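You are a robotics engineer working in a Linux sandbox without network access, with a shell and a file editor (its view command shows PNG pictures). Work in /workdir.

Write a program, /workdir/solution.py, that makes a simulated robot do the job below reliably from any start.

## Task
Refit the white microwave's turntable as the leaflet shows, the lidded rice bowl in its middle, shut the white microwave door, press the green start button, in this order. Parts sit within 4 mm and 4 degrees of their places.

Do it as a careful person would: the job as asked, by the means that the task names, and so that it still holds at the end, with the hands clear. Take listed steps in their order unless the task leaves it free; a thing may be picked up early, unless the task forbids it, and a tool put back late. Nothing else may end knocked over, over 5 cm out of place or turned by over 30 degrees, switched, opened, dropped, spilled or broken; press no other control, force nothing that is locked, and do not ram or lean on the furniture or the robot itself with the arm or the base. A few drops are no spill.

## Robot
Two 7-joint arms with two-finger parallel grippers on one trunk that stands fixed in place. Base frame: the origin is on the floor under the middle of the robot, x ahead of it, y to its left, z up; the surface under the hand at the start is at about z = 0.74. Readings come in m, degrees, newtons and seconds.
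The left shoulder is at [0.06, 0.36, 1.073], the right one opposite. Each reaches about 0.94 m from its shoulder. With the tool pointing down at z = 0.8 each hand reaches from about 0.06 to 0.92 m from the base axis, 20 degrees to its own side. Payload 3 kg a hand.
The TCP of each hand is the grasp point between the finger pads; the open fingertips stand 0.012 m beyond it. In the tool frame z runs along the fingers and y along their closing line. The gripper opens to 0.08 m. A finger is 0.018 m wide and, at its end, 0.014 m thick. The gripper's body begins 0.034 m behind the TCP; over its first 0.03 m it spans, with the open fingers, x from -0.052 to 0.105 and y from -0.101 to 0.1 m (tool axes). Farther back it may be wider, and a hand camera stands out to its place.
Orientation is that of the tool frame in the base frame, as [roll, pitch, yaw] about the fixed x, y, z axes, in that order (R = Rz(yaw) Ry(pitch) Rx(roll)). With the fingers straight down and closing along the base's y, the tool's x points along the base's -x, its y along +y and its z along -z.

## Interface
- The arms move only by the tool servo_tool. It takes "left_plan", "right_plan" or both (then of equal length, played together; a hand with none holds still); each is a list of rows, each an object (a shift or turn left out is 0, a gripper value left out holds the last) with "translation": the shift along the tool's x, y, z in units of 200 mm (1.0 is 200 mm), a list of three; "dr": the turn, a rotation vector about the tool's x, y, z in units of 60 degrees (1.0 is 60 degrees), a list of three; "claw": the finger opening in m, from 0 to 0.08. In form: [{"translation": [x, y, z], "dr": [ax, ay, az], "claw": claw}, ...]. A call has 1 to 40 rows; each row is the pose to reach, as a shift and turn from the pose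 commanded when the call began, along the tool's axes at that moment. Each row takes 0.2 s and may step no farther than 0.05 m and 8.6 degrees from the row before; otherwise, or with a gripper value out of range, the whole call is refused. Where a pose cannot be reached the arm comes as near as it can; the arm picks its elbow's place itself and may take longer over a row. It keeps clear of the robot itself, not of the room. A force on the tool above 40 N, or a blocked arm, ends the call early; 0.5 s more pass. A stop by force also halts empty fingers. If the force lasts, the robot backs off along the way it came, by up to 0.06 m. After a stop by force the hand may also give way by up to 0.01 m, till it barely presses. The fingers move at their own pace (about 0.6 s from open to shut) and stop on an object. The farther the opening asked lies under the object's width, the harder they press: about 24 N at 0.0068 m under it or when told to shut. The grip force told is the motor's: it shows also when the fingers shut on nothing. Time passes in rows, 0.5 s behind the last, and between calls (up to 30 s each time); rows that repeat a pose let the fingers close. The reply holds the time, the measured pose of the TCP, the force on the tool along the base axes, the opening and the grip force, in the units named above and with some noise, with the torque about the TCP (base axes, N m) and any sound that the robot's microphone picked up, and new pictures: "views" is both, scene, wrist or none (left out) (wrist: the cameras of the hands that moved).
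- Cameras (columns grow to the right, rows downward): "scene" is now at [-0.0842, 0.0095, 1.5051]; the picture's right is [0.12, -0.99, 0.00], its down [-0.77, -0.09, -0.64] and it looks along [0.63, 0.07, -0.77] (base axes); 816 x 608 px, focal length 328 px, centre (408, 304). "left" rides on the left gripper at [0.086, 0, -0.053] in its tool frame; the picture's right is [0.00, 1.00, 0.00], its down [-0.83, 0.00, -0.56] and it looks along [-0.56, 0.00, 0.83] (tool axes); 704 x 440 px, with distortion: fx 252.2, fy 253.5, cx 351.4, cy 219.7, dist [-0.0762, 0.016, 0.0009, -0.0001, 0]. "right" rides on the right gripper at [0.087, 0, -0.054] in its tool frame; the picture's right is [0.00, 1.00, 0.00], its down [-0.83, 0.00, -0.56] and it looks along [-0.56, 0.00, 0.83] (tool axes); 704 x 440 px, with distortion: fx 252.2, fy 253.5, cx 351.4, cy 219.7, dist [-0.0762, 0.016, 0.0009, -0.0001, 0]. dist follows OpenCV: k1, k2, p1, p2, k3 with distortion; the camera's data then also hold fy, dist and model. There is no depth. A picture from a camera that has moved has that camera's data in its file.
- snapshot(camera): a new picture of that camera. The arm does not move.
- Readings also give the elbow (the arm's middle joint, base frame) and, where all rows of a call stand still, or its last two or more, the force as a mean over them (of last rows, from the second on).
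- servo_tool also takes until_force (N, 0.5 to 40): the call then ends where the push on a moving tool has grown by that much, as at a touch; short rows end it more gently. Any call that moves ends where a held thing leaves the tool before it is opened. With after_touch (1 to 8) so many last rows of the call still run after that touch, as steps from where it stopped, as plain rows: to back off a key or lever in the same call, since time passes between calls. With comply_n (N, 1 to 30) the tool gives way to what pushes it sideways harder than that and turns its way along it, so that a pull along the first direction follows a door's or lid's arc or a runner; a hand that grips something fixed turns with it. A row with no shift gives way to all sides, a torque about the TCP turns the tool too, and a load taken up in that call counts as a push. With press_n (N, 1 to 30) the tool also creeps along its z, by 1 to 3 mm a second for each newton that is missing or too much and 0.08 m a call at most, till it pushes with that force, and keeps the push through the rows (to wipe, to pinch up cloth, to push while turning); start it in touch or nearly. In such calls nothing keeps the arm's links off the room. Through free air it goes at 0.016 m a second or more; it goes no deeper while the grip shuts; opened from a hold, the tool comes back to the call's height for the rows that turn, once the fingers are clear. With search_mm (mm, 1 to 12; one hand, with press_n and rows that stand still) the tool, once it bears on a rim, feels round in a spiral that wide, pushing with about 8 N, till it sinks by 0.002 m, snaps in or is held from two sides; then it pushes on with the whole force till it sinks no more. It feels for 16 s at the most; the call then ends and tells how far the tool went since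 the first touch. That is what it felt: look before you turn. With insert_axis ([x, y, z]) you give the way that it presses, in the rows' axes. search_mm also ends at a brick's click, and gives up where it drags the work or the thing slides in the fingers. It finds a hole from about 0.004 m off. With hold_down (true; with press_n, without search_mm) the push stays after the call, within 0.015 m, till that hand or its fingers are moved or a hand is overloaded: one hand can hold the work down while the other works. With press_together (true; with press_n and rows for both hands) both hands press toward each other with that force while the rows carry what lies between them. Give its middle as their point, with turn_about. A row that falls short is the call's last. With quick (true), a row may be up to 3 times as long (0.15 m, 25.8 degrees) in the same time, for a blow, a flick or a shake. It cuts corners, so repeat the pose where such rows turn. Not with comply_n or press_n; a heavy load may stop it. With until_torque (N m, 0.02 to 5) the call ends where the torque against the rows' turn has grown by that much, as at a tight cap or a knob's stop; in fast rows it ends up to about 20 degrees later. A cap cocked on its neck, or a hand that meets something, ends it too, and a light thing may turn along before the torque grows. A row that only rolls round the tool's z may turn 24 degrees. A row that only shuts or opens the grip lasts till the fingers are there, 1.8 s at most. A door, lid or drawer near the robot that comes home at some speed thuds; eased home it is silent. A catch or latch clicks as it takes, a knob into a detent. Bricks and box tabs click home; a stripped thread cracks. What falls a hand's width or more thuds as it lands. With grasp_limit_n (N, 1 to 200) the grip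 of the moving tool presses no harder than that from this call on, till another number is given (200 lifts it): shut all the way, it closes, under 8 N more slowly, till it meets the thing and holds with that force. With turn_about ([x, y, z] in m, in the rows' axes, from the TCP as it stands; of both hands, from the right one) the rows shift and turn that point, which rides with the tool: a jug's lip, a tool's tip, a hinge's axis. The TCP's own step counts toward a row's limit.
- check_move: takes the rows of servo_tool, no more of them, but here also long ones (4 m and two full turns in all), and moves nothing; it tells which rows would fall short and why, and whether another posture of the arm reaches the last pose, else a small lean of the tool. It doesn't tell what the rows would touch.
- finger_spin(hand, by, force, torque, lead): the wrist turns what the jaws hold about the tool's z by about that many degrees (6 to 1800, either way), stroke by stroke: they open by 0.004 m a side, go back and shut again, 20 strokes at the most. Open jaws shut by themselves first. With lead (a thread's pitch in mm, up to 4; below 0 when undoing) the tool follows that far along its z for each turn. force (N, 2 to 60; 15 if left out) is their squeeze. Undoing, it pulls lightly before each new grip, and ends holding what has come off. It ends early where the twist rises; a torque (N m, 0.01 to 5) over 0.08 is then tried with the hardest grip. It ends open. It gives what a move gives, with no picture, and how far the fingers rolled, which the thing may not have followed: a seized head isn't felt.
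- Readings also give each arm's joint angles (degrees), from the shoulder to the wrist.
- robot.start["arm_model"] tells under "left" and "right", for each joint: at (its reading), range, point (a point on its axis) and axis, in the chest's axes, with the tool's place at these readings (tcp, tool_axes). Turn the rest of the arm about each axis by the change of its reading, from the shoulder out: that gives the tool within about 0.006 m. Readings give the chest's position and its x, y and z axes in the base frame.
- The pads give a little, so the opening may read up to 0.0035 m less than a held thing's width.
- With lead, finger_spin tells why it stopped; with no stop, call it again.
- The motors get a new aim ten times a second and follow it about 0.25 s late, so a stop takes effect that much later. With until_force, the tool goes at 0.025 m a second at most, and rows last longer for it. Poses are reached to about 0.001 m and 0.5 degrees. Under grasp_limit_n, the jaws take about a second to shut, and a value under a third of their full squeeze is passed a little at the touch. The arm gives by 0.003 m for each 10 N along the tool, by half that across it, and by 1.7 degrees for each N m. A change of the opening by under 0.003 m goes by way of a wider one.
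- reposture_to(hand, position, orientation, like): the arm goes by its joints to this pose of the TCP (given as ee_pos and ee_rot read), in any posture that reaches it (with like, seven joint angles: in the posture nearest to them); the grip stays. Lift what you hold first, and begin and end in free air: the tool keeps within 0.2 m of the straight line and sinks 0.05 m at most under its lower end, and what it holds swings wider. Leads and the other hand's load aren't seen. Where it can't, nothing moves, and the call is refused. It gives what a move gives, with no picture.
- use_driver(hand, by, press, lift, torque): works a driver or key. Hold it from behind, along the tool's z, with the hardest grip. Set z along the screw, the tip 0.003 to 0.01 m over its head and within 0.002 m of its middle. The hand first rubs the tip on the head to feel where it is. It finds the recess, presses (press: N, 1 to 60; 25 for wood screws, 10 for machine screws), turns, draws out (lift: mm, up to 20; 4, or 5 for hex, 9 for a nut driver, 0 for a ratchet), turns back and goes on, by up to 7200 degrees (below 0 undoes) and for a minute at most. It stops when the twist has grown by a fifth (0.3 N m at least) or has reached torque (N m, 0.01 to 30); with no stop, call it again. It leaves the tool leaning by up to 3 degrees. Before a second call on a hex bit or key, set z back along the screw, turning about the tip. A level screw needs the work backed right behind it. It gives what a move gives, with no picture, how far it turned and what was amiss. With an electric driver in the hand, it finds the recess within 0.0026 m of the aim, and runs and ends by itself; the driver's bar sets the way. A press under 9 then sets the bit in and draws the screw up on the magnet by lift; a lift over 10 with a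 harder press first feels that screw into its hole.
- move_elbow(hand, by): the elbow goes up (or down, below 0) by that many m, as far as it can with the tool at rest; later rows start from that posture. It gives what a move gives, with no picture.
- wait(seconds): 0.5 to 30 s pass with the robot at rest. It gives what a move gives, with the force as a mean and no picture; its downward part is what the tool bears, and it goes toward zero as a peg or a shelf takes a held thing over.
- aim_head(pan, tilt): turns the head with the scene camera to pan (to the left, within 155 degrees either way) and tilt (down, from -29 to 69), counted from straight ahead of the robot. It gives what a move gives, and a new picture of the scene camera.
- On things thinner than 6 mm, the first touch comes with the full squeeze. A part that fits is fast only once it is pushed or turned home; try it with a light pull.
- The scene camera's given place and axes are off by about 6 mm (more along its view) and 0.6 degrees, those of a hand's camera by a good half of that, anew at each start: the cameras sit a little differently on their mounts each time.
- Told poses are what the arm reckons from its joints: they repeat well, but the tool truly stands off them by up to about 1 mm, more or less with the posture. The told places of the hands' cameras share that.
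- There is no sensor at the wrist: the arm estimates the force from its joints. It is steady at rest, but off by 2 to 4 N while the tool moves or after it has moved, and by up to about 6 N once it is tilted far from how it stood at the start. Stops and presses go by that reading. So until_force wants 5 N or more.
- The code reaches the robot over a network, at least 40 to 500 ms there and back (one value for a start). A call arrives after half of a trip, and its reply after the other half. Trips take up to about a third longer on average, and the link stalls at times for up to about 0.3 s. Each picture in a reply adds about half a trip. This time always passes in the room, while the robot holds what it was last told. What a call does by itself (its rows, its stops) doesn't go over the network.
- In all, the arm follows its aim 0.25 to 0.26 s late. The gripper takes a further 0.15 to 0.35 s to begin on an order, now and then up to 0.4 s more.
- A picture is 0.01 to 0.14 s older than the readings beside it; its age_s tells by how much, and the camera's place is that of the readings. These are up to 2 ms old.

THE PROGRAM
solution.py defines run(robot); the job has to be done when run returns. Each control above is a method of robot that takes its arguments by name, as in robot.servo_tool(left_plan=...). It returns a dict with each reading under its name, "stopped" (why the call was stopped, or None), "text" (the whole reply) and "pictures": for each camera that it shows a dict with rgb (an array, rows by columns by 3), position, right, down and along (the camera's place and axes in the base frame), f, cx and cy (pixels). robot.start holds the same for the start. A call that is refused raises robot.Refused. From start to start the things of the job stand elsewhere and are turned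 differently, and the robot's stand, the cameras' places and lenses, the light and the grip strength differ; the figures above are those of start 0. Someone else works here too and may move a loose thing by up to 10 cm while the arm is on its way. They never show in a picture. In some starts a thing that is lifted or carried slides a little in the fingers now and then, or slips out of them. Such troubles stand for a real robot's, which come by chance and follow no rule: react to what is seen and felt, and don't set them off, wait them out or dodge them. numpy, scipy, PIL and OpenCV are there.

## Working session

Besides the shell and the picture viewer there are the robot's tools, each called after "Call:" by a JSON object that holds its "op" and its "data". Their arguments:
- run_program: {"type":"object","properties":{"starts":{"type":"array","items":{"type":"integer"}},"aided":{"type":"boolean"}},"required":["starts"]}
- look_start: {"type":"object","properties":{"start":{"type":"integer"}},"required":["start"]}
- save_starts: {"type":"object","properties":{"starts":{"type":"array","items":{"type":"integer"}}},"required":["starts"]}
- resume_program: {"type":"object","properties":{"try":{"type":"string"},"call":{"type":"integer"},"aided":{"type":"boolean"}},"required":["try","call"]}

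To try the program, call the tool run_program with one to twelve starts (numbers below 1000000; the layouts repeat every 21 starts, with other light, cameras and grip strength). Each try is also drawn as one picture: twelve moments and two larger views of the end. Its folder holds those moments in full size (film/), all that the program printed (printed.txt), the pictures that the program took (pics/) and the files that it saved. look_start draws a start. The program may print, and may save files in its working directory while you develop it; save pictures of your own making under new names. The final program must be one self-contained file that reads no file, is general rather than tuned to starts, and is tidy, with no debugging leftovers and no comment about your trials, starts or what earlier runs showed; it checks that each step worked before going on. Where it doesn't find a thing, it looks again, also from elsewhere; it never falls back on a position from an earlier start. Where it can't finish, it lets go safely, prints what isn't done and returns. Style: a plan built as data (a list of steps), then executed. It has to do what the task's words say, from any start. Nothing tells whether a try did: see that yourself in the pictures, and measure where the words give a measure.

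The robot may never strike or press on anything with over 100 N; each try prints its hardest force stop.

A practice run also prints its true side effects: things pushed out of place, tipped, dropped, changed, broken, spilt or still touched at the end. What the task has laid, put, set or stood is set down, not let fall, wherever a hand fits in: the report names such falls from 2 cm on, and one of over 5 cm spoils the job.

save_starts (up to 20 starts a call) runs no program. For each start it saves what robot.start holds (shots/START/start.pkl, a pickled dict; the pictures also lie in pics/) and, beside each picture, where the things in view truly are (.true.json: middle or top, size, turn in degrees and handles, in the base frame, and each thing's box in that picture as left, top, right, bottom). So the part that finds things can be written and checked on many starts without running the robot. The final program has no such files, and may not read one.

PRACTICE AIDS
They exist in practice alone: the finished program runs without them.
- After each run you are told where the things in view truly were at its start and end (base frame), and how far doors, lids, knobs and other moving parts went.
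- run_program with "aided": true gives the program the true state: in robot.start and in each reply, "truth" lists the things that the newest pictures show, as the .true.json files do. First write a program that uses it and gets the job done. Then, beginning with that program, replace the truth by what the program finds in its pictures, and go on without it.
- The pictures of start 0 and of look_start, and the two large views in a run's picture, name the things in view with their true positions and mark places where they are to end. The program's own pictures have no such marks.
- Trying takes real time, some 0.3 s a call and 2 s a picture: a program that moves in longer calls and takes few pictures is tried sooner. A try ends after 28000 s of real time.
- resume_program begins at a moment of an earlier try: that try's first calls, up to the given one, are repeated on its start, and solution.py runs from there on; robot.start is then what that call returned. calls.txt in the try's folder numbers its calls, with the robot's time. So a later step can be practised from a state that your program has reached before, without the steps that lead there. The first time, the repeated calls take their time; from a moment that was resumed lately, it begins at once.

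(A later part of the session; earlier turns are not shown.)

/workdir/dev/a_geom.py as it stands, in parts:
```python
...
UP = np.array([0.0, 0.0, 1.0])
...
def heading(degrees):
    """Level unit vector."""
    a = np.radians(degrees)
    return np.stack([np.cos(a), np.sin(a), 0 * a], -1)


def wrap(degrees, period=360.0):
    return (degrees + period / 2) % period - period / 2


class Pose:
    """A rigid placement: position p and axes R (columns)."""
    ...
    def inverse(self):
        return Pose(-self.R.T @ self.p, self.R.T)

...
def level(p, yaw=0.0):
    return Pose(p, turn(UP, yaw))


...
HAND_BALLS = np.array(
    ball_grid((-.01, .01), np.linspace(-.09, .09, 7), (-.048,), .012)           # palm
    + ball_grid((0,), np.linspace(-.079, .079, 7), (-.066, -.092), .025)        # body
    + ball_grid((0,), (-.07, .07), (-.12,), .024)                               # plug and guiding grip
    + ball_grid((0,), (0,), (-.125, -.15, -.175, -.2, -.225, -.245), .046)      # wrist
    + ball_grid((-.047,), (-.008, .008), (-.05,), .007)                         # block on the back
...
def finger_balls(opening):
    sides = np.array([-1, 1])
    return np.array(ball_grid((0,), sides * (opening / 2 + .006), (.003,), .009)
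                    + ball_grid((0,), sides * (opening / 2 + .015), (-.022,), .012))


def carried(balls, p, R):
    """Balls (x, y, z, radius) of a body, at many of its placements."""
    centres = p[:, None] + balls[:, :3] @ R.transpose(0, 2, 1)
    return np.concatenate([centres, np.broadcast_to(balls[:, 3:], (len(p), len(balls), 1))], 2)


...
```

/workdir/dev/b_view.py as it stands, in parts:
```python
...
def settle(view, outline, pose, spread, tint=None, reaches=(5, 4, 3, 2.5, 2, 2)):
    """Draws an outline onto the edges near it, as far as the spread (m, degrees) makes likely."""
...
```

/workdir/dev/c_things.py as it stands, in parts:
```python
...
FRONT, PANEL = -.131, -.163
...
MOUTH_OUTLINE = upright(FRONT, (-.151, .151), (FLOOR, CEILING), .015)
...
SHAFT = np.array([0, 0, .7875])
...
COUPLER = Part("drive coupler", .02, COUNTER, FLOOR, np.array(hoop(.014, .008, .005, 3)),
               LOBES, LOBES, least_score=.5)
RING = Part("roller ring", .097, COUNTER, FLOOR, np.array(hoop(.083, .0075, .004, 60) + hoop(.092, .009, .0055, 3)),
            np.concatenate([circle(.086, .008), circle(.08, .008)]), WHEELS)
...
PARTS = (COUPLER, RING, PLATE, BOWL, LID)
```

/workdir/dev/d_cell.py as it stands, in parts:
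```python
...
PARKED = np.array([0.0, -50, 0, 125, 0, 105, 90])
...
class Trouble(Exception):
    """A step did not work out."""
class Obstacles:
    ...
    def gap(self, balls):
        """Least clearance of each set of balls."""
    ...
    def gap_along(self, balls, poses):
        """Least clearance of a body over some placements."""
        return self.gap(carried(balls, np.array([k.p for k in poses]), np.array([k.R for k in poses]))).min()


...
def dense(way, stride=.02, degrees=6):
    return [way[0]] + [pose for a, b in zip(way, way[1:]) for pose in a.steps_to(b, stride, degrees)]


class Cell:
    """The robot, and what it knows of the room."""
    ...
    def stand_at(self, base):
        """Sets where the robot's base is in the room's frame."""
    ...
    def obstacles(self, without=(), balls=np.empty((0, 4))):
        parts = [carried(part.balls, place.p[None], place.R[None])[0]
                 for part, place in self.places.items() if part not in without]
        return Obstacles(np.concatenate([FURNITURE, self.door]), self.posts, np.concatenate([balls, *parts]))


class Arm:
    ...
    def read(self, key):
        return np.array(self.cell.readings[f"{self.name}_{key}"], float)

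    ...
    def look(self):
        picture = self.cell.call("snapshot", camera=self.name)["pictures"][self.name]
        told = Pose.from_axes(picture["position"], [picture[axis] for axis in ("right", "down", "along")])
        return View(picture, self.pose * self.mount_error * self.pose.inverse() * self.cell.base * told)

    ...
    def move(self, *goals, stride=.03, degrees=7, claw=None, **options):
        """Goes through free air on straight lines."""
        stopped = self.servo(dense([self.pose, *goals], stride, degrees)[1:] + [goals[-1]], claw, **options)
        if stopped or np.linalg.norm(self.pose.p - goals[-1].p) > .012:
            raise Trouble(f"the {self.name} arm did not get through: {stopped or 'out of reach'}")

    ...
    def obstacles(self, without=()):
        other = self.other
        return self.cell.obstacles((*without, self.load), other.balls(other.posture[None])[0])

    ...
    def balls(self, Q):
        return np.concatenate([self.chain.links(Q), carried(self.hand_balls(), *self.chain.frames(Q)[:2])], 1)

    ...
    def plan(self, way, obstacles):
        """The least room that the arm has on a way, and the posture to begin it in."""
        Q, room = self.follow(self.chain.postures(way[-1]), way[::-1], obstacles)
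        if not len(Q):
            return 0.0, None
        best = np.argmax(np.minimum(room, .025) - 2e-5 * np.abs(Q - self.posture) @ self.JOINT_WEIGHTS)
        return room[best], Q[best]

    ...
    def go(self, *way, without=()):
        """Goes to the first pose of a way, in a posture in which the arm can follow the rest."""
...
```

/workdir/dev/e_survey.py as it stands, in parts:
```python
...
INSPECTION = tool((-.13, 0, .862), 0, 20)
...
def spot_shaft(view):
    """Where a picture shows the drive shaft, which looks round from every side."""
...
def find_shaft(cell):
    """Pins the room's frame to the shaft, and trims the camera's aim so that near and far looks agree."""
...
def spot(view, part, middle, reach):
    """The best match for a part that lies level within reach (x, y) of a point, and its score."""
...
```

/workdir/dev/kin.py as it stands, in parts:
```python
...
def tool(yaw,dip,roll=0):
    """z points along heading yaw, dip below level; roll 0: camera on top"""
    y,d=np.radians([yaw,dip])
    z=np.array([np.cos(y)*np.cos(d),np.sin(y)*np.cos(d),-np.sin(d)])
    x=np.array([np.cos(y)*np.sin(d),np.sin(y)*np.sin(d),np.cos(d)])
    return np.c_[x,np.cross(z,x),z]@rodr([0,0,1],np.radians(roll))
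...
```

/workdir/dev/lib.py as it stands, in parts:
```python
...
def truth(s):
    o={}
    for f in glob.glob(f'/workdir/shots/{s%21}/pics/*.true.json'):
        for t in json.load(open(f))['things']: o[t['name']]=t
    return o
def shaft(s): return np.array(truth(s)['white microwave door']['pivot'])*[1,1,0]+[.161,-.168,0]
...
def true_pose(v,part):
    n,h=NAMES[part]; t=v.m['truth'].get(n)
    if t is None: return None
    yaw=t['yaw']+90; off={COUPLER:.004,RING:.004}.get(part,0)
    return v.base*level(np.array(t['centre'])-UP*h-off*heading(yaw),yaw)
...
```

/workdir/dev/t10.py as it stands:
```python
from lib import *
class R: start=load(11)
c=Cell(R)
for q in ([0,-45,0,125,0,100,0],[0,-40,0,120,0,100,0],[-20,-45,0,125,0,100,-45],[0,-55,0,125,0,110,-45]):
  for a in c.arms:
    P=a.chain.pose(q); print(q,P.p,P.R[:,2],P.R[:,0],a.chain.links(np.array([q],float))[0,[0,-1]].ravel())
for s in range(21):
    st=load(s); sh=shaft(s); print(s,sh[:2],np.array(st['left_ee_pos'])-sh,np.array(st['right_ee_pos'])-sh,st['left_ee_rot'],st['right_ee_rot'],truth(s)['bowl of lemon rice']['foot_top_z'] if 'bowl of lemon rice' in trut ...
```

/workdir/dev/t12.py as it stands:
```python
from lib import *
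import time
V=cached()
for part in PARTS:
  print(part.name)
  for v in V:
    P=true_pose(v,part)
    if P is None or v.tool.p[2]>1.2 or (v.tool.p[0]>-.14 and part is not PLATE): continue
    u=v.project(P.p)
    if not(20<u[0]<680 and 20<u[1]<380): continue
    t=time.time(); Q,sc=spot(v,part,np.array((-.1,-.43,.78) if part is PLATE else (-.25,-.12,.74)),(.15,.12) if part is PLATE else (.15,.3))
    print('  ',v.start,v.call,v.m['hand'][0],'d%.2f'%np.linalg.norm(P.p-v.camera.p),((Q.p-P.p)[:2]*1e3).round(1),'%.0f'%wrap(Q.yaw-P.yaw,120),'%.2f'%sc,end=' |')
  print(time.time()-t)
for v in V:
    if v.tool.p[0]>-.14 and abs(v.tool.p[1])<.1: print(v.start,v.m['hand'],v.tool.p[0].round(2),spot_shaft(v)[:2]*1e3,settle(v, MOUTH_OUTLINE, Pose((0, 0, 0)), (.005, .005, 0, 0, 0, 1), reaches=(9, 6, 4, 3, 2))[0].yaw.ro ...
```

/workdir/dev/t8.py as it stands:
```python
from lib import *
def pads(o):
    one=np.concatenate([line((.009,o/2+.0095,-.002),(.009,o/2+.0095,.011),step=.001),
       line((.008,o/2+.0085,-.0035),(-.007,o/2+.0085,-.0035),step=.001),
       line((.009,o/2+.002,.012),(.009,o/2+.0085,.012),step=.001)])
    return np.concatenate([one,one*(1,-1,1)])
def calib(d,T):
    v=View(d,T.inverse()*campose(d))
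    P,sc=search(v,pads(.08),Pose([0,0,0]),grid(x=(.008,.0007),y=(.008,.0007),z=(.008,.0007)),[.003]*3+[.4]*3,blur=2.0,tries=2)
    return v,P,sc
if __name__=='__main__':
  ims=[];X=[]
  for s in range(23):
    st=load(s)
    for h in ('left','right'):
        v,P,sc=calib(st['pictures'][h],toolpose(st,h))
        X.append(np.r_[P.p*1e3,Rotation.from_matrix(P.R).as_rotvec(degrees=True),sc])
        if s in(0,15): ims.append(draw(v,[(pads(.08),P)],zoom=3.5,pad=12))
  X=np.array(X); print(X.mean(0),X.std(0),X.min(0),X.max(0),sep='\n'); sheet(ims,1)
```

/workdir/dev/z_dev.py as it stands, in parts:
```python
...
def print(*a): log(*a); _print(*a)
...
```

```bash
cd /workdir/dev; cat e_survey.py z_dev.py mk.sh lib.py
```

```text
# ---------------------------------------------------------------- finding things

INSPECTION = tool((-.13, 0, .862), 0, 20)


def withdraw_hands(cell):
    """Up, straight back and aside: safe before anything is known of the room."""
    for arm in cell.arms:
        here = arm.pose
        way = [Pose((*here.p[:2], 1.18), here.R), Pose((.33, here.p[1], 1.18), here.R)]
        arm.move(*way, *[arm.chain.pose(PARKED)] * (arm is cell.left), claw=.08)


def calibrate_camera(arm):
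    """Finds how the camera sits on its mount from where it sees the finger pads."""
    arm.mount_error = Pose((0, 0, 0))
    view = arm.look()
    view.camera = arm.pose.inverse() * view.camera
    span = (.012, .001)
    seen, score = search(view, pad_outline(arm.opening), arm.mount_error, grid(x=span, y=span, z=span),
                         (.003, .003, .004, .4, .4, .4), blur=2.0, tries=2)
    if score < .6:
        raise Trouble(f"the {arm.name} camera does not see its fingers")
    arm.mount_error = seen.inverse()


def find_microwave(cell):
    arm = cell.right
    ahead = Pose((.75, .05, 0))
    for vantage in ((.33, -.2, 1.15), (.3, -.1, 1.2), (.3, -.3, 1.2), (.36, 0, 1.2)):
        arm.move(tool(vantage, 0, 90, 180))
        view = arm.look()
        room, score = search(view, MICROWAVE_OUTLINE, ahead, grid(x=(.18, .005), y=(.25, .006), yaw=(8, 4)),
                             (.01, .01, .0003, 0, 0, 2), blur=2.0)
        print("microwave", room.p, room.yaw, score)
        if score > .45:
            cell.stand_at(room.inverse())
            return
    raise Trouble("the microwave was not found")


def spot_shaft(view):
    """Where a picture shows the drive shaft, which looks round from every side."""
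    facing = Pose(SHAFT, Rotation.align_vectors([view.camera.p - SHAFT], [UP])[0].as_matrix())
    span = (.014, .0005)
    seen, score = search(view, SHAFT_OUTLINE, facing, grid(x=span, y=span), (.002, .002, 0, 0, 0, 0), blur=1.0)
    if score < .4:
        raise Trouble("the drive shaft is not to be seen")
    return seen.p


def find_shaft(cell):
    """Pins the room's frame to the shaft, and trims the camera's aim so that near and far looks agree."""
    arm = cell.right
    close = tool((-.015, 0, .83), 0, 30)
    arm.go(INSPECTION, close)
    far_view, far_tool = arm.look(), arm.pose
    mouth, _ = settle(far_view, MOUTH_OUTLINE, Pose((0, 0, 0)), (.005, .005, 0, 0, 0, 1), reaches=(9, 6, 4, 3, 2))
    arm.move(close)
    far, near = spot_shaft(far_view), spot_shaft(arm.look())
    print("shaft", far, near, mouth.p, mouth.yaw)
    to_tool = far_tool.inverse()
    eye, far, wanted = to_tool.apply([far_view.camera.p, far, near])
    seen = eye + (far - eye) * np.linalg.norm(wanted - eye) / np.linalg.norm(far - eye)
    arm.mount_error = Pose((0, 0, 0), Rotation.align_vectors([wanted], [seen])[0].as_matrix()) * arm.mount_error
    cell.stand_at(level(near - SHAFT, mouth.yaw).inverse() * cell.base)


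def spot(view, part, middle, reach):
    """The best match for a part that lies level within reach (x, y) of a point, and its score."""
    step = np.linalg.norm(view.camera.p - middle) / 130
    offsets = grid(x=(reach[0], step), y=(reach[1], step), yaw=(52, 15) if part is COUPLER else (0, 1))
    spread = (.005, .005, 0, 0, 0, 15)
    pose, score = search(view, part.outline, Pose(middle), offsets, spread, part.tint)
    if part.marks is not None:
        turns = grid(yaw=(60, 1.5))
        pose = level(pose.p, pose.yaw + turns[np.argmax(view.scores(part.marks, pose, turns)), 5])
        pose, score = settle(view, part.drawing, pose, spread, reaches=(2, 2, 2))
    return level(pose.p, wrap(pose.yaw, 120)), score


import pickle, time, traceback, base64, sys
np.set_printoptions(precision=4, suppress=True, linewidth=200)
META = []; TRUTH = {}; NCALL = [0]; VERBOSE = [True]
_call, _look = Cell.call, Arm.look
LOG = open('log.txt', 'w', buffering=1); _print = print
def log(*a): _print(*a, file=LOG)
def print(*a): log(*a); _print(*a)
def call(self, control, **kw):
    NCALL[0] += 1
    try:
        rep = _call(self, control, **kw)
    except Trouble as t:
        log('  #%d REFUSED' % NCALL[0], t); raise
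    for t in rep.get('truth') or []: TRUTH[t['name']] = dict(t, call=NCALL[0])
    h = kw.get('hand') or ('left' if 'left_plan' in kw else 'right' if 'right_plan' in kw else None)
    if h:
        a = getattr(self, h); P = a.pose; z = P.R[:, 2]
        extra = {k: v for k, v in rep.items() if not k.startswith(('left', 'right', 'chest', 'head', 'stopped in', 'stops so')) and k not in ('t', 'text', 'pictures', 'truth', 'taken') and v}
        log('  #%d %s %s t%.0f' % (NCALL[0], h[0], control[:4], rep['t']), P.p, 'h%.0f d%.0f' % (np.degrees(np.arctan2(z[1], z[0])), np.degrees(np.arcsin(-z[2]))),
              'F', a.read('wrist_force').round(1), 'o%.4f g%.0f' % (a.opening, a.read('grip_force')), 'q', a.posture.round().astype(int).tolist(),
              ('off %.0f' % np.abs(a.posture - kw['like']).max()) if 'like' in kw else '', extra or '')
    return rep
def look(self):
    v = _look(self); c = self.cell
    META.append(dict(call=NCALL[0], hand=self.name, camera=(v.camera.p, v.camera.R), base=(c.base.p, c.base.R), tool=(self.pose.p, self.pose.R), opening=self.opening,
                     by=[sys._getframe(k).f_code.co_name for k in (1, 2)], load=self.load and self.load.name, hold=self.load and (self.hold.p, self.hold.R),
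                     truth={k: t for k, t in TRUTH.items() if t['call'] == NCALL[0]}))
    pickle.dump(META, open('meta.pkl', 'wb'))
    return v
Cell.call, Arm.look = call, look
NAMES = {COUPLER: ('drive coupler', .006), RING: ('roller ring', .007), PLATE: ('small glass turntable', .004), BOWL: ('bowl of lemon rice', .0275), LID: ('splatter lid', .018)}
def true_pose(cell, part):
    n, h = NAMES[part]; t = TRUTH[n]; yaw = t['yaw'] + 90
    off = {COUPLER: .004, RING: .004}.get(part, 0)
    return cell.base * level(np.array(t['centre']) - UP * h - off * heading(yaw), yaw)
def save_state(cell, tag):
    pr = lambda P: P and (P.p, P.R)
    st = dict(call=NCALL[0], readings={k: v for k, v in cell.readings.items() if k not in ('pictures', 'text', 'truth')}, base=pr(cell.base), truth=TRUTH,
              places={p.name: pr(P) for p, P in cell.places.items()}, arms=[(pr(a.mount_error), a.load and a.load.name, pr(a.hold)) for a in cell.arms])
    pickle.dump(st, open('state_%s.pkl' % tag, 'wb')); log('STATE', tag, 'call', NCALL[0], 't', cell.readings['t'])
def make_cell(robot):
    for t in robot.start.get('truth') or []: TRUTH[t['name']] = dict(t, call=0)
    if not STATE: return Cell(robot)
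    st = pickle.loads(base64.b64decode(STATE)); TRUTH.update(st['truth']); NCALL[0] = st['call']
    class R: start = st['readings']
    cell = Cell(R); cell.robot = robot; cell.stand_at(Pose(*st['base'])); by = {p.name: p for p in PARTS}
    cell.places = {by[n]: Pose(*P) for n, P in st['places'].items()}
    for a, (m, l, h) in zip(cell.arms, st['arms']): a.mount_error, a.load, a.hold = Pose(*m), by.get(l), h and Pose(*h)
    return cell
#!/bin/bash
# mk.sh experiment.py [state.pkl]
cd /workdir/dev; cat [a-h]_*.py z_dev.py $1 > ../solution.py
if [ -n "$2" ]; then echo "STATE='$(base64 -w0 ../runs/$2)'" >> ../solution.py; else echo "STATE=None" >> ../solution.py; fi
cd /tmp; python3 -c "exec(open(\"/workdir/solution.py\").read())"
import sys,os,json,glob,pickle,re
from PIL import Image
D='/workdir/dev/'
exec(''.join(open(f).read() for f in sorted(glob.glob(D+'[a-h]_*.py'))))
np.set_printoptions(precision=4,suppress=True,linewidth=200)
def load(s): return pickle.load(open(f'/workdir/shots/{s}/start.pkl','rb'))
def truth(s):
    o={}
    for f in glob.glob(f'/workdir/shots/{s%21}/pics/*.true.json'):
        for t in json.load(open(f))['things']: o[t['name']]=t
    return o
def shaft(s): return np.array(truth(s)['white microwave door']['pivot'])*[1,1,0]+[.161,-.168,0]
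def pic(f):
    f=f.replace('.png',''); d=json.load(open(f+'.json')); d['rgb']=np.array(Image.open(f+'.png').convert('RGB')); return d
def campose(d): return Pose.from_axes(d['position'],[d['right'],d['down'],d['along']])
def toolpose(st,h): return Pose(st[h+'_ee_pos'],Rotation.from_euler('xyz',st[h+'_ee_rot'],degrees=True).as_matrix())
def draw(view,items,zoom=3,pad=25,gamma=.8,size=None):
    pts=[view.project(p.apply(o)).mean(1) for o,p in items]
    H,W=view.rgb.shape[:2]
    lo=np.clip(pts[0].min(0)-pad,0,[W-20,H-20]).astype(int); hi=np.clip(pts[0].max(0)+pad,lo+20,[W,H]).astype(int)
    if size: zoom=min(size[0]/(hi-lo)[0],size[1]/(hi-lo)[1])
    im=view.rgb[lo[1]:hi[1],lo[0]:hi[0]]; im=(255*np.clip(im/np.percentile(im,99.8),0,1)**gamma).astype(np.uint8)
    im=cv2.resize(im,None,fx=zoom,fy=zoom,interpolation=cv2.INTER_CUBIC)
    for P,c in zip(pts,[(255,0,0),(0,255,0),(0,0,255),(255,0,255),(0,255,255),(255,255,0)]*3):
        for u in (P-lo+.5)*zoom-.5:
            if np.abs(u).max()<5000: cv2.circle(im,(int(round(u[0])),int(round(u[1]))),1,c,-1)
    return im
def ortho(view,o,a,b,na,nb,res):
    P=np.array(o)+np.arange(na)[None,:,None]*res*np.array(a)+np.arange(nb)[:,None,None]*res*np.array(b)
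    return cv2.remap(view.rgb,view.project(P),None,cv2.INTER_CUBIC).clip(0,255).astype(np.uint8)
def sheet(ims,cols,out='/tmp/a.png',labels=None):
    h=max(i.shape[0] for i in ims); w=max(i.shape[1] for i in ims)
    S=np.zeros((h*-(-len(ims)//cols),w*cols,3),np.uint8)
    for k,i in enumerate(ims):
        S[k//cols*h:k//cols*h+i.shape[0],k%cols*w:k%cols*w+i.shape[1]]=i
        if labels: cv2.putText(S,str(labels[k]),(k%cols*w+3,k//cols*h+13),0,.45,(255,255,0),1)
    Image.fromarray(S).save(out)
def views(run):
    run=glob.glob('/workdir/runs/'+run)[0]; M=pickle.load(open(run+'/meta.pkl','rb'))
    fs=[f for f in sorted(glob.glob(run+'/pics/*.png'),key=lambda f:int(os.path.basename(f).split('_')[0])) if not os.path.basename(f).startswith('000')][-len(M):]
    out=[]
    for m,f in zip(M,fs):
        assert m['hand'] in f
        d=pic(f); v=View(d,Pose(*m['camera'])); v.m=m; v.tool=Pose(*m['tool']); v.base=Pose(*m['base']); v.told=campose(d); v.call=m['call']; v.d=d; v.start=int(run.split('start')[-1].split('_')[0]); out.append(v)
    return out
NAMES={COUPLER:('drive coupler',.006),RING:('roller ring',.007),PLATE:('small glass turntable',.004),BOWL:('bowl of lemon rice',.0275),LID:('splatter lid',.018)}
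def recal(run):
    """views in the true room frame, mounts fitted anew"""
    V=views(run); E={}
    for v in V:
        h=v.m['hand']; T=v.base.inverse()*v.tool; v.camera=T.inverse()*v.told
        if h not in E:
            sp=(.012,.001); E[h]=search(v,pad_outline(v.m['opening']),Pose([0,0,0]),grid(x=sp,y=sp,z=sp),(.003,.003,.004,.4,.4,.4),blur=2.0,tries=2)[0].inverse()
        v.base=Pose(-shaft(v.start)); v.tool=v.base*T; v.camera=v.tool*E[h]*v.camera
    return V
def true_pose(v,part):
    n,h=NAMES[part]; t=v.m['truth'].get(n)
    if t is None: return None
    yaw=t['yaw']+90; off={COUPLER:.004,RING:.004}.get(part,0)
    return v.base*level(np.array(t['centre'])-UP*h-off*heading(yaw),yaw)
def cached():
    out=[]
    for r,L in pickle.load(open('/tmp/A.pkl','rb')).items():
        for d,p,R,m,tp,tR,s in L:
            v=View(d,Pose(p,R)); v.m=m; v.tool=Pose(tp,tR); v.start=s; v.base=Pose(-shaft(s)); v.call=m['call']; out.append(v)
    return out
```

View /workdir/start0/pics/000_scene.png

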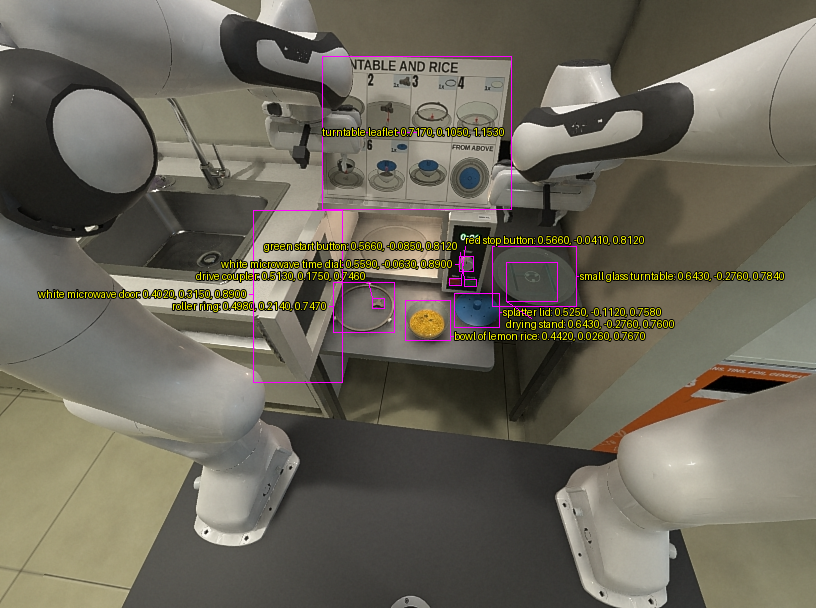

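```bash
cd /workdir/dev; cat x1.py; ls ../runs; ls ../runs/016_start6; python3 -c "
from lib import *
for k,t in truth(0).items(): print(json.dumps(t)[:420])
"; ls old
```

```text
def run(robot):
    cell=make_cell(robot)
    withdraw_hands(cell)
    for a in cell.arms: calibrate_camera(a)
    find_microwave(cell)
    cell.stand_at(Pose(-np.array(TRUTH['white microwave door']['pivot'])*(1,1,0)-(.161,-.168,0)))
    for p in PARTS: cell.places[p]=true_pose(cell,p)
    a=cell.right; a.grip(.0)
    way=[tool((-.2,.136-d,1.075),0,20) for d in (0,.01,.016,.022,.03,.04,.06)]
    a.go(*way)
    for P in way:
        a.move(P); r=a.touch(P+(0,0,-.06)); print('door',round(.136-P.p[1],3),r,(a.pose.p[2]-1.02).round(4)); a.move(P)
    for dip in (35,45):
        P=tool((-.2,.136-.02+.0,1.075),0,dip); a.grip(.08); P=tool((-.22,.152,1.075),0,dip)
        a.move(P); r=a.touch(P+(0,0,-.075)); print('dip',dip,r,(a.pose.p[2]-1.02).round(4)); a.move(P)
    a.go(tool((-.13,0,.86),0,20)); a.look()
    a.go(tool((-.01,0,.825),0,30)); a.look(); a.grip(.01); a.look(); a.grip(.08)
    a.go(tool((-.08,0,.84),25,30)); a.look()
    a.go(tool((-.25,-.05,.95),0,10)); a.look()
    a.go(tool((-.22,-.0,.9),10,30,180)); a.look()
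003_start21
004_start1
005_start1
006_start1
007_start10
008_start1
009_start11
009_start12
009_start14
009_start15
009_start16
009_start17
009_start18
009_start2
009_start20
009_start3
009_start4
009_start5
010_start10
011_start0
011_start14
011_start15
011_start3
012_start3
013_start14
014_start14
015_start2
016_start6
calls.txt
film
film.png
log.txt
meta.pkl
pics
printed.txt
solution.py
{"name": "roller ring", "centre": [0.498, 0.214, 0.747], "size": [0.175, 0.183, 0.014], "yaw": -86.0, "tilt": 0, "foot_top_z": [0.74, 0.754], "box": [226, -11, 354, 108]}
{"name": "small glass turntable", "centre": [0.643, -0.276, 0.784], "size": [0.245, 0.245, 0.022], "yaw": -85.0, "tilt": 0, "foot_top_z": [0.773, 0.795], "box": [-3, 79, 37, 118]}
{"name": "bowl of lemon rice", "centre": [0.442, 0.026, 0.767], "size": [0.121, 0.121, 0.055], "yaw": -90.0, "tilt": 0, "foot_top_z": [0.74, 0.795], "box": [89, -6, 190, 51]}
{"name": "splatter lid", "centre": [0.525, -0.112, 0.758], "size": [0.128, 0.128, 0.036], "yaw": -85.0, "tilt": 0, "foot_top_z": [0.74, 0.776], "box": [46, 16, 141, 102]}
{"name": "drive coupler", "centre": [0.513, 0.175, 0.746], "size": [0.035, 0.032, 0.012], "yaw": -93.0, "tilt": 0, "foot_top_z": [0.74, 0.752], "box": [258, 39, 284, 66]}
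{"name": "white microwave door", "centre": [0.402, 0.315, 0.89], "handles": [[0.265, 0.364, 0.89]], "moves": "turns", "axis": [0.0, 0.0, -1.0], "pivot": [0.57, 0.328, 0.88], "now": 90.0, "shut_open": [0.0, 90.0], "box": [354, -11, 427, 152]}
{"name": "green start button", "centre": [0.566, -0.085, 0.812], "handles": [[0.562, -0.085, 0.812]], "moves": "slides", "axis": [1.0, 0.0, 0.0], "now": -0.0, "shut_open": [0.0, 0.003], "box": [72, 100, 104, 107]}
{"name": "white microwave time dial", "centre": [0.559, -0.063, 0.89], "handles": [[0.556, -0.063, 0.89]], "moves": "turns", "axis": [1.0, 0.0, 0.0], "pivot": [0.568, -0.063, 0.89], "now": 0.0, "shut_open": [0.0, 300.0], "box": [15, 98, 71, 120]}
{"name": "turntable leaflet", "centre": [0.717, 0.105, 1.153], "size": [0.42, 0.193, 0.265], "yaw": -90.0, "tilt": 0, "foot_top_z": [1.02, 1.285], "box": [-6, 215, 389, 411]}
{"name": "red stop button", "centre": [0.566, -0.041, 0.812], "handles": [[0.562, -0.041, 0.812]], "moves": "slides", "axis": [1.0, 0.0, 0.0], "now": -0.0, "shut_open": [0.0, 0.003], "box": [102, 99, 133, 106]}
{"name": "drying stand", "centre": [0.643, -0.276, 0.76], "size": [0.122, 0.124, 0.04], "yaw": -85.0, "tilt": 0, "foot_top_z": [0.74, 0.78]}
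a_geom.py
e1.py
e2.py
e3.py
e4.py
e5.py
t1.py
t2.py
t3.py
t4.py
t5.py
t6.py
x2.py
xlib.py
```

```bash
cd /workdir/dev; mv t7.py t8.py t9.py t10.py t11.py t12.py cam.py kin.py old/ 2>/dev/null
python3 - <<'E'
s=open('e_survey.py').read()
a=s.index('def find_shaft'); b=s.index('def spot(view')
s=s[:a]+'''def find_shaft(cell):
    """Pins the room's frame to the cavity's mouth and the shaft, seen from close by."""
    arm = cell.right
    close = tool((-.015, 0, .825), 0, 30)
    arm.go(INSPECTION, close)
    mouth, _ = settle(arm.look(), MOUTH_OUTLINE, Pose((0, 0, 0)), (.005, .005, 0, 0, 0, 1), reaches=(9, 6, 4, 3, 2))
    arm.move(close)
    shift = level(spot_shaft(arm.look()) - SHAFT, mouth.yaw).inverse()
    cell.places = {part: shift * place for part, place in cell.places.items()}
    cell.stand_at(shift * cell.base)


'''+s[b:]
s=s.replace('''        print("microwave", room.p, room.yaw, score)\n''','')
open('e_survey.py','w').write(s)
E
cat > f_transfer.py <<'E'


# ---------------------------------------------------------------- carrying a part to its seat

def pinch(point, yaw, dip, roll=0):
    """Tool pose that has the lowest corner of the pads at a point."""
    pose = tool(point, yaw, dip, roll)
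    return pose * Pose((.009 * np.sign(pose.R[2, 0]), 0, -.012))


DRAGS = sorted((np.array([x, y, 0]) for x in np.arange(-.1, .03, .02) for y in np.arange(-.06, .07, .02)),
               key=np.linalg.norm)


def penalty(room, enough):
    return 4 * max(0, 1 - room / enough) ** 2


class Transfer:
    """Picks a part up, brings it in through the microwave's mouth and sets it on its seat."""

    part = None
    hands = ("right", "left")
    opening = .08           # of the fingers as they come to the part
    width = 0               # of the part between them
    carry_height = .805

    def __init__(self, cell):
        self.cell = cell
        self.arm = self.grasp = self.drag = self.yaw = None

    def grasps(self, place):
        """Yields (cost, tool pose) for the ways to take hold of the part."""
        raise NotImplementedError

    def approach(self, grasp):
        return [grasp + (UP * .025 - grasp.R[:, 2] * .025), grasp + UP * .015 - 0 if 0 else grasp + (UP * .008 - grasp.R[:, 2] * .005), grasp]

    def lift(self, grasp, drag):
        rise = self.carry_height - self.cell.places[self.part].p[2]
        return [grasp + UP * .002, grasp + (drag + UP * .002), grasp + (drag + UP * rise)]

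    def entry(self, hold, yaw):
        """Tool poses from before the mouth to the seat."""
        stations = ((PANEL - .015 - self.part.radius, self.carry_height), (0, self.carry_height), (0, self.part.seat))
        return [level((x, 0, z), yaw) * hold.inverse() for x, z in stations]

    def options(self):
        """Yields (cost, grasp, drag, yaw, way) for all ways on which hand and part pass freely."""
        part, place = self.part, self.cell.places[self.part]
        around = self.cell.obstacles(PARTS[:PARTS.index(part) + 1])
        for cost, grasp in self.grasps(place):
            hold = grasp.inverse() * place
            load = carried(part.balls, hold.p[None], hold.R[None])[0]

            def crowding(way, opening, load=load):
                body = around.gap_along(HAND_BALLS, dense(way, .012))
                rest = around.gap_along(np.concatenate([finger_balls(opening), load]), dense(way, .012))
                return np.inf if min(body - .002, rest) < 0 else penalty(body, .012) + penalty(rest, .005)

            approach = self.approach(grasp)
            cost += crowding(approach, self.opening, load[:0])
            if cost == np.inf:
                continue
            lifts = [crowding(self.lift(grasp, drag), self.width) + 10 * np.linalg.norm(drag) for drag in DRAGS]
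            drag = DRAGS[np.argmin(lifts)]
            lift = self.lift(grasp, drag)
            for yaw in range(-180, 180, 10):
                entry = self.entry(hold, yaw)
                if entry[-1].R[0, 2] > .2:
                    total = (cost + min(lifts) + self.yaw_cost(yaw) + crowding([lift[-1], *entry[:-1]], self.width)
                             + crowding(entry[-1:], self.opening, load[:0]))
                    if total < np.inf:
                        yield total, grasp, drag, yaw, approach + lift + entry

    def yaw_cost(self, yaw):
        return min(abs(wrap(yaw, 120)) / 5, 1) + abs(wrap(yaw, 120)) / 30 + abs(yaw) / 400

    def choose(self):
        options = sorted(self.options(), key=lambda option: option[0])
        best = np.inf
        for cost, grasp, drag, yaw, way in options[:25]:
            for rank, name in enumerate(self.hands):
                if cost + rank < best:
                    arm = getattr(self.cell, name)
                    room, posture = arm.plan(way, self.cell.obstacles([self.part]))
                    if posture is not None and cost + rank + penalty(room, .018) < best:
                        best = cost + rank + penalty(room, .018)
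                        self.arm, self.grasp, self.drag, self.yaw, self.way, self.room = arm, grasp, drag, yaw, way, room
        self.cost = best
        if best == np.inf:
            raise Trouble(f"there is no free way to fetch the {self.part.name}")


class CouplerTransfer(Transfer):
    part, opening, width = COUPLER, .046, .0337

    def grasps(self, place):
        for side, dip in product(range(6), (40, 44)):
            yaw = place.yaw + 60 * side
            tips = place.p - (-1) ** side * .0072 * heading(yaw)
            yield 0, pinch(tips + UP * .002, yaw, dip)


class RingTransfer(Transfer):
    part, opening, width, carry_height = RING, .022, .006, .802

    def grasps(self, place):
        for bearing, side, dip in product(range(0, 360, 10), (-90, 90), (42, 50)):
            if abs(wrap(bearing, 120)) > 15:
                yaw = place.yaw + bearing
                if abs(wrap(yaw + side)) < 130:
                    yield 0, pinch(place.p + .083 * heading(yaw) + UP * .002, yaw + side, dip)
E
cat >> lib.py <<'E'
def offline(s):
    class R: start=load(s%21)
    c=Cell(R); c.stand_at(Pose(-shaft(s))); T=truth(s)
    class V: m={'truth':T}; base=c.base
    for p in PARTS:
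        P=true_pose(V,p)
        if P: c.places[p]=P
    for a in c.arms:
        c.readings[a.name+'_joint angles']=PARKED
    return c
def hd(P):
    z=P.R[:,2]; return 'h%.0f d%.0f'%(np.degrees(np.arctan2(z[1],z[0])),np.degrees(np.arcsin(-z[2])))
E
cat > t1.py <<'E'
from lib import *
import time
cls=eval(sys.argv[1])
for s in (eval(sys.argv[2]) if len(sys.argv)>2 else range(21)):
    c=offline(s); t=cls(c); t0=time.time()
    if t.part not in c.places: print(s,'no truth'); continue
    P=c.places[t.part]
    try:
        t.choose(); print(s,P.p[:2],round(P.yaw),t.arm.name,'pick',hd(t.grasp),'drag',t.drag[:2].round(2),'yaw',t.yaw,'place',hd(t.way[-1]),'cost %.2f room %.3f'%(t.cost,t.room),'%.1fs'%(time.time()-t0))
    except Trouble as e: print(s,P.p[:2],round(P.yaw),'NONE',len(list(t.options())))
E
export OMP_NUM_THREADS=1; python3 t1.py CouplerTransfer > /tmp/o1 2>&1 & python3 t1.py RingTransfer > /tmp/o2 2>&1; wait; cat /tmp/o1 /tmp/o2
```

```text
0 [-0.222   0.0152] -3 NONE 0
1 [-0.202  -0.0363] 4 NONE 0
2 [-0.226   0.0766] -8 left pick h52 d40 drag [0. 0.] yaw -50 place h10 d40 cost 10.82 room 0.006 0.9s
3 [-0.172  -0.0819] -2 NONE 0
4 [-0.1828 -0.1112] 17 NONE 0
5 [-0.3428 -0.2708] -17 right pick h-17 d40 drag [0. 0.] yaw -20 place h-20 d40 cost 6.86 room 0.001 3.6s
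6 [-0.1595 -0.0051] -28 NONE 0
7 [-0.145  -0.0406] 8 NONE 0
8 [-0.1634 -0.1428] -53 NONE 0
9 [-0.241   0.0667] 5 NONE 0
10 [-0.2159  0.0802] 12 NONE 0
11 [-0.1868 -0.0863] 19 NONE 0
12 [-0.1759 -0.0433] -10 NONE 0
13 [-0.1827 -0.0876] -21 NONE 0
14 [-0.359 -0.027] 180 NONE 3
15 [-0.2286 -0.0028] 26 NONE 0
16 [-0.2222  0.0816] 36 NONE 0
17 [-0.293   0.0349] 1 left pick h61 d40 drag [0. 0.] yaw -50 place h10 d40 cost 12.28 room 0.003 0.8s
18 [-0.1468 -0.1002] 17 NONE 0
19 [-0.1934 -0.0982] 33 NONE 0
20 [-0.179  -0.1587] -4 NONE 0
0 [-0.237   0.0537] 4 left pick h64 d42 drag [ 0.   -0.02] yaw -10 place h50 d42 cost 4.43 room 0.018 3.3s
1 [-0.24    0.0716] 6 left pick h76 d42 drag [ 0.   -0.04] yaw -20 place h50 d42 cost 5.35 room 0.018 3.2s
2 [-0.246   0.0727] 5 right pick h75 d42 drag [ 0.   -0.04] yaw -20 place h50 d42 cost 4.35 room 0.018 3.6s
3 [-0.2609  0.0682] 12 right pick h72 d42 drag [ 0.   -0.04] yaw -10 place h50 d42 cost 4.00 room 0.018 4.9s
4 [-0.233   0.0506] 6 right pick h66 d42 drag [ 0.   -0.02] yaw -10 place h50 d42 cost 3.44 room 0.018 3.1s
5 [-0.2035  0.084 ] 150 right pick h80 d42 drag [-0.02 -0.04] yaw 120 place h50 d42 cost 4.09 room 0.010 3.4s
6 [-0.239   0.0567] 5 left pick h65 d42 drag [ 0.   -0.02] yaw -20 place h40 d42 cost 3.85 room 0.026 3.2s
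7 [-0.202   0.0544] 8 left pick h68 d42 drag [-0.04 -0.02] yaw -20 place h40 d42 cost 4.49 room 0.015 3.2s
8 [-0.2117  0.0684] 23 left pick h73 d42 drag [-0.02 -0.04] yaw 0 place h50 d42 cost 3.68 room 0.021 3.8s
9 [-0.233   0.0715] 7 left pick h77 d42 drag [ 0.   -0.04] yaw -30 place h40 d42 cost 4.79 room 0.015 3.2s
10 [-0.2439  0.0658] -12 left pick h68 d42 drag [ 0.   -0.04] yaw -30 place h50 d42 cost 5.79 room 0.018 3.1s
11 [-0.259   0.0621] -2 left pick h68 d42 drag [ 0.   -0.02] yaw -30 place h40 d42 cost 4.50 room 0.024 2.5s
12 [-0.232   0.0663] -4 left pick h76 d42 drag [ 0.   -0.04] yaw -30 place h50 d42 cost 6.34 room 0.011 3.3s
13 [-0.2109  0.047 ] -15 left pick h65 d42 drag [-0.02 -0.02] yaw -40 place h40 d42 cost 5.03 room 0.015 1.8s
14 [-0.21    0.0589] 1 left pick h71 d42 drag [-0.04 -0.02] yaw -30 place h40 d42 cost 4.75 room 0.024 3.0s
15 [-0.251  0.025] 0 left pick h50 d42 drag [0. 0.] yaw 0 place h50 d42 cost 3.51 room 0.011 2.1s
16 [-0.2459  0.068 ] 14 left pick h74 d42 drag [ 0.   -0.04] yaw -20 place h40 d42 cost 4.27 room 0.026 3.1s
17 [-0.257   0.0524] 9 left pick h59 d42 drag [ 0.   -0.02] yaw 0 place h50 d42 cost 3.12 room 0.026 2.1s
18 [-0.232   0.0655] 7 right pick h67 d42 drag [ 0.   -0.02] yaw -10 place h50 d42 cost 4.40 room 0.018 3.4s
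19 [-0.234   0.0608] 3 right pick h63 d42 drag [ 0.   -0.02] yaw -10 place h50 d42 cost 4.15 room 0.018 2.7s
20 [-0.2042  0.0688] -135 left pick h75 d42 drag [-0.04 -0.04] yaw -160 place h50 d42 cost 7.17 room 0.011 2.8s
```

```bash
cd /workdir/dev; cat >> lib.py <<'E'
def worst(ob,balls,way):
    way=dense(way,.012); B=carried(balls,np.array([k.p for k in way]),np.array([k.R for k in way]))
    g=ob.gap(B[:,:,None]); i,j=np.unravel_index(g.argmin(),g.shape); return '%.1fmm ball %s at %s'%(g.min()*1e3,balls[j].round(3),B[i,j,:3].round(3))
E
cat > t2.py <<'E'
from lib import *
for s in (0,1,3,5,7,8):
    c=offline(s); t=CouplerTransfer(c); P=c.places[t.part]; ob=c.obstacles([COUPLER]); print(s,P.p,P.yaw)
    for _,g in t.grasps(P):
        if g.R[0,2]>.2:
            hold=g.inverse()*P
            print('  ',hd(g),worst(ob,HAND_BALLS,t.approach(g)),'|',worst(ob,finger_balls(.046),t.approach(g)))
E
python3 t2.py
```

```text
0 [-0.222   0.0152  0.74  ] -3.0000000000000004
   h-3 d40 -9.5mm ball [ 0.     0.079 -0.066  0.025] at [-0.287 -0.06   0.799] | 4.3mm ball [0.    0.029 0.003 0.009] at [-0.232 -0.013  0.755]
   h-3 d44 -9.8mm ball [-0.01   0.09  -0.048  0.012] at [-0.278 -0.072  0.783] | 4.3mm ball [0.    0.029 0.003 0.009] at [-0.231 -0.013  0.755]
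   h57 d40 -4.4mm ball [-0.04   0.    -0.088  0.017] at [-0.273 -0.063  0.794] | 5.7mm ball [ 0.    -0.029  0.003  0.009] at [-0.243  0.036  0.755]
   h57 d44 0.4mm ball [-0.04   0.    -0.088  0.017] at [-0.27  -0.059  0.795] | 5.7mm ball [ 0.    -0.029  0.003  0.009] at [-0.243  0.037  0.755]
   h-63 d40 -61.8mm ball [ 0.     0.    -0.2    0.046] at [-0.292  0.152  0.896] | 5.7mm ball [ 0.    -0.029  0.003  0.009] at [-0.193  0.023  0.755]
   h-63 d44 -60.9mm ball [ 0.     0.    -0.2    0.046] at [-0.291  0.151  0.928] | 5.7mm ball [ 0.    -0.029  0.003  0.009] at [-0.193  0.022  0.755]
1 [-0.202  -0.0363  0.74  ] 4.0
   h4 d40 -20.4mm ball [ 0.     0.053 -0.066  0.025] at [-0.259 -0.093  0.799] | -5.5mm ball [ 0.    -0.029  0.003  0.009] at [-0.212 -0.008  0.755]
   h4 d44 -17.5mm ball [-0.01   0.06  -0.048  0.012] at [-0.251 -0.1    0.789] | -5.2mm ball [ 0.    -0.029  0.003  0.009] at [-0.211 -0.008  0.755]
   h64 d40 -21.5mm ball [-0.04   0.    -0.088  0.017] at [-0.241 -0.117  0.783] | -1.6mm ball [ 0.    -0.029  0.003  0.009] at [-0.225 -0.018  0.755]
   h64 d44 -19.3mm ball [-0.04   0.    -0.088  0.017] at [-0.24  -0.114  0.789] | -2.2mm ball [ 0.    -0.029  0.003  0.009] at [-0.225 -0.017  0.755]
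   h-56 d40 -42.0mm ball [ 0.     0.    -0.245  0.046] at [-0.316  0.132  0.955] | 5.7mm ball [ 0.    -0.029  0.003  0.009] at [-0.175 -0.025  0.755]
   h-56 d44 -30.7mm ball [ 0.     0.    -0.245  0.046] at [-0.308  0.121  0.969] | 5.7mm ball [ 0.    -0.029  0.003  0.009] at [-0.174 -0.026  0.755]
3 [-0.172  -0.0819  0.74  ] -2.0
   h-2 d40 -21.2mm ball [ 0.     0.053 -0.066  0.025] at [-0.235 -0.132  0.799] | 5.7mm ball [ 0.    -0.029  0.003  0.009] at [-0.179 -0.053  0.755]
   h-2 d44 -19.8mm ball [-0.04   0.    -0.088  0.017] at [-0.273 -0.078  0.789] | 5.7mm ball [ 0.    -0.029  0.003  0.009] at [-0.178 -0.053  0.755]
   h58 d40 -42.9mm ball [ 0.     0.079 -0.092  0.025] at [-0.145 -0.188  0.837] | 3.7mm ball [ 0.     0.038 -0.022  0.012] at [-0.147 -0.113  0.771]
   h58 d44 -42.9mm ball [ 0.     0.079 -0.092  0.025] at [-0.145 -0.187  0.853] | 2.6mm ball [ 0.     0.038 -0.022  0.012] at [-0.146 -0.111  0.772]
   h-62 d40 -17.3mm ball [ 0.     0.079 -0.066  0.025] at [-0.264 -0.078  0.799] | 1.6mm ball [ 0.    -0.038 -0.022  0.012] at [-0.145 -0.052  0.771]
   h-62 d44 -16.2mm ball [ 0.     0.079 -0.066  0.025] at [-0.262 -0.081  0.803] | 0.6mm ball [ 0.    -0.038 -0.022  0.012] at [-0.144 -0.054  0.772]
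5 [-0.3428 -0.2708  0.74  ] -17.0
   h-17 d40 26.7mm ball [-0.047 -0.008 -0.05   0.007] at [-0.416 -0.24   0.753] | 5.7mm ball [ 0.    -0.029  0.003  0.009] at [-0.342 -0.241  0.755]
   h-17 d44 28.1mm ball [-0.047 -0.008 -0.05   0.007] at [-0.415 -0.24   0.758] | 5.7mm ball [ 0.    -0.029  0.003  0.009] at [-0.341 -0.241  0.755]
   h43 d40 5.7mm ball [-0.047  0.008 -0.05   0.007] at [-0.385 -0.321  0.753] | 5.7mm ball [ 0.    -0.029  0.003  0.009] at [-0.358 -0.245  0.755]
   h43 d44 10.7mm ball [-0.047  0.008 -0.05   0.007] at [-0.384 -0.32   0.758] | 5.7mm ball [ 0.    -0.029  0.003  0.009] at [-0.357 -0.245  0.755]
7 [-0.145  -0.0406  0.74  ] 8.0
   h8 d40 3.0mm ball [ 0.     0.079 -0.092  0.025] at [-0.214 -0.13   0.816] | -5.2mm ball [ 0.    -0.029  0.003  0.009] at [-0.157 -0.013  0.755]
   h8 d44 7.6mm ball [-0.047 -0.008 -0.05   0.007] at [-0.224 -0.044  0.758] | -5.0mm ball [ 0.    -0.029  0.003  0.009] at [-0.156 -0.013  0.755]
   h68 d40 -34.8mm ball [ 0.     0.07  -0.12   0.024] at [-0.12  -0.166  0.875] | -22.7mm ball [ 0.     0.038 -0.022  0.012] at [-0.115 -0.067  0.771]
   h68 d44 -32.0mm ball [ 0.     0.07  -0.12   0.024] at [-0.117 -0.159  0.883] | -21.9mm ball [ 0.     0.038 -0.022  0.012] at [-0.114 -0.065  0.772]
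   h-52 d40 -29.4mm ball [ 0.     0.    -0.245  0.046] at [-0.27   0.119  0.955] | -19.9mm ball [ 0.    -0.038 -0.022  0.012] at [-0.123 -0.007  0.771]
   h-52 d44 -18.7mm ball [ 0.     0.    -0.245  0.046] at [-0.262  0.109  0.969] | -21.2mm ball [ 0.    -0.038 -0.022  0.012] at [-0.122 -0.008  0.772]
8 [-0.1634 -0.1428  0.74  ] -53.0
   h-53 d40 -19.7mm ball [ 0.     0.053 -0.066  0.025] at [-0.242 -0.126  0.799] | 5.7mm ball [ 0.    -0.029  0.003  0.009] at [-0.145 -0.119  0.755]
   h-53 d44 -16.1mm ball [-0.01   0.06  -0.048  0.012] at [-0.243 -0.137  0.789] | 5.3mm ball [ 0.    -0.038 -0.022  0.012] at [-0.148 -0.1    0.772]
   h7 d40 -22.0mm ball [-0.04   0.    -0.088  0.017] at [-0.252 -0.154  0.783] | -11.3mm ball [0.    0.029 0.003 0.009] at [-0.158 -0.171  0.766]
   h7 d44 -21.7mm ball [-0.04   0.    -0.088  0.017] at [-0.249 -0.153  0.789] | -11.2mm ball [0.    0.029 0.003 0.009] at [-0.157 -0.171  0.766]
   h67 d40 -71.5mm ball [ 0.     0.079 -0.066  0.025] at [-0.116 -0.234  0.81 ] | -32.4mm ball [ 0.     0.038 -0.022  0.012] at [-0.143 -0.191  0.792]
   h67 d44 -73.6mm ball [ 0.     0.079 -0.066  0.025] at [-0.114 -0.23   0.814] | -31.8mm ball [ 0.     0.038 -0.022  0.012] at [-0.142 -0.189  0.794]
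```

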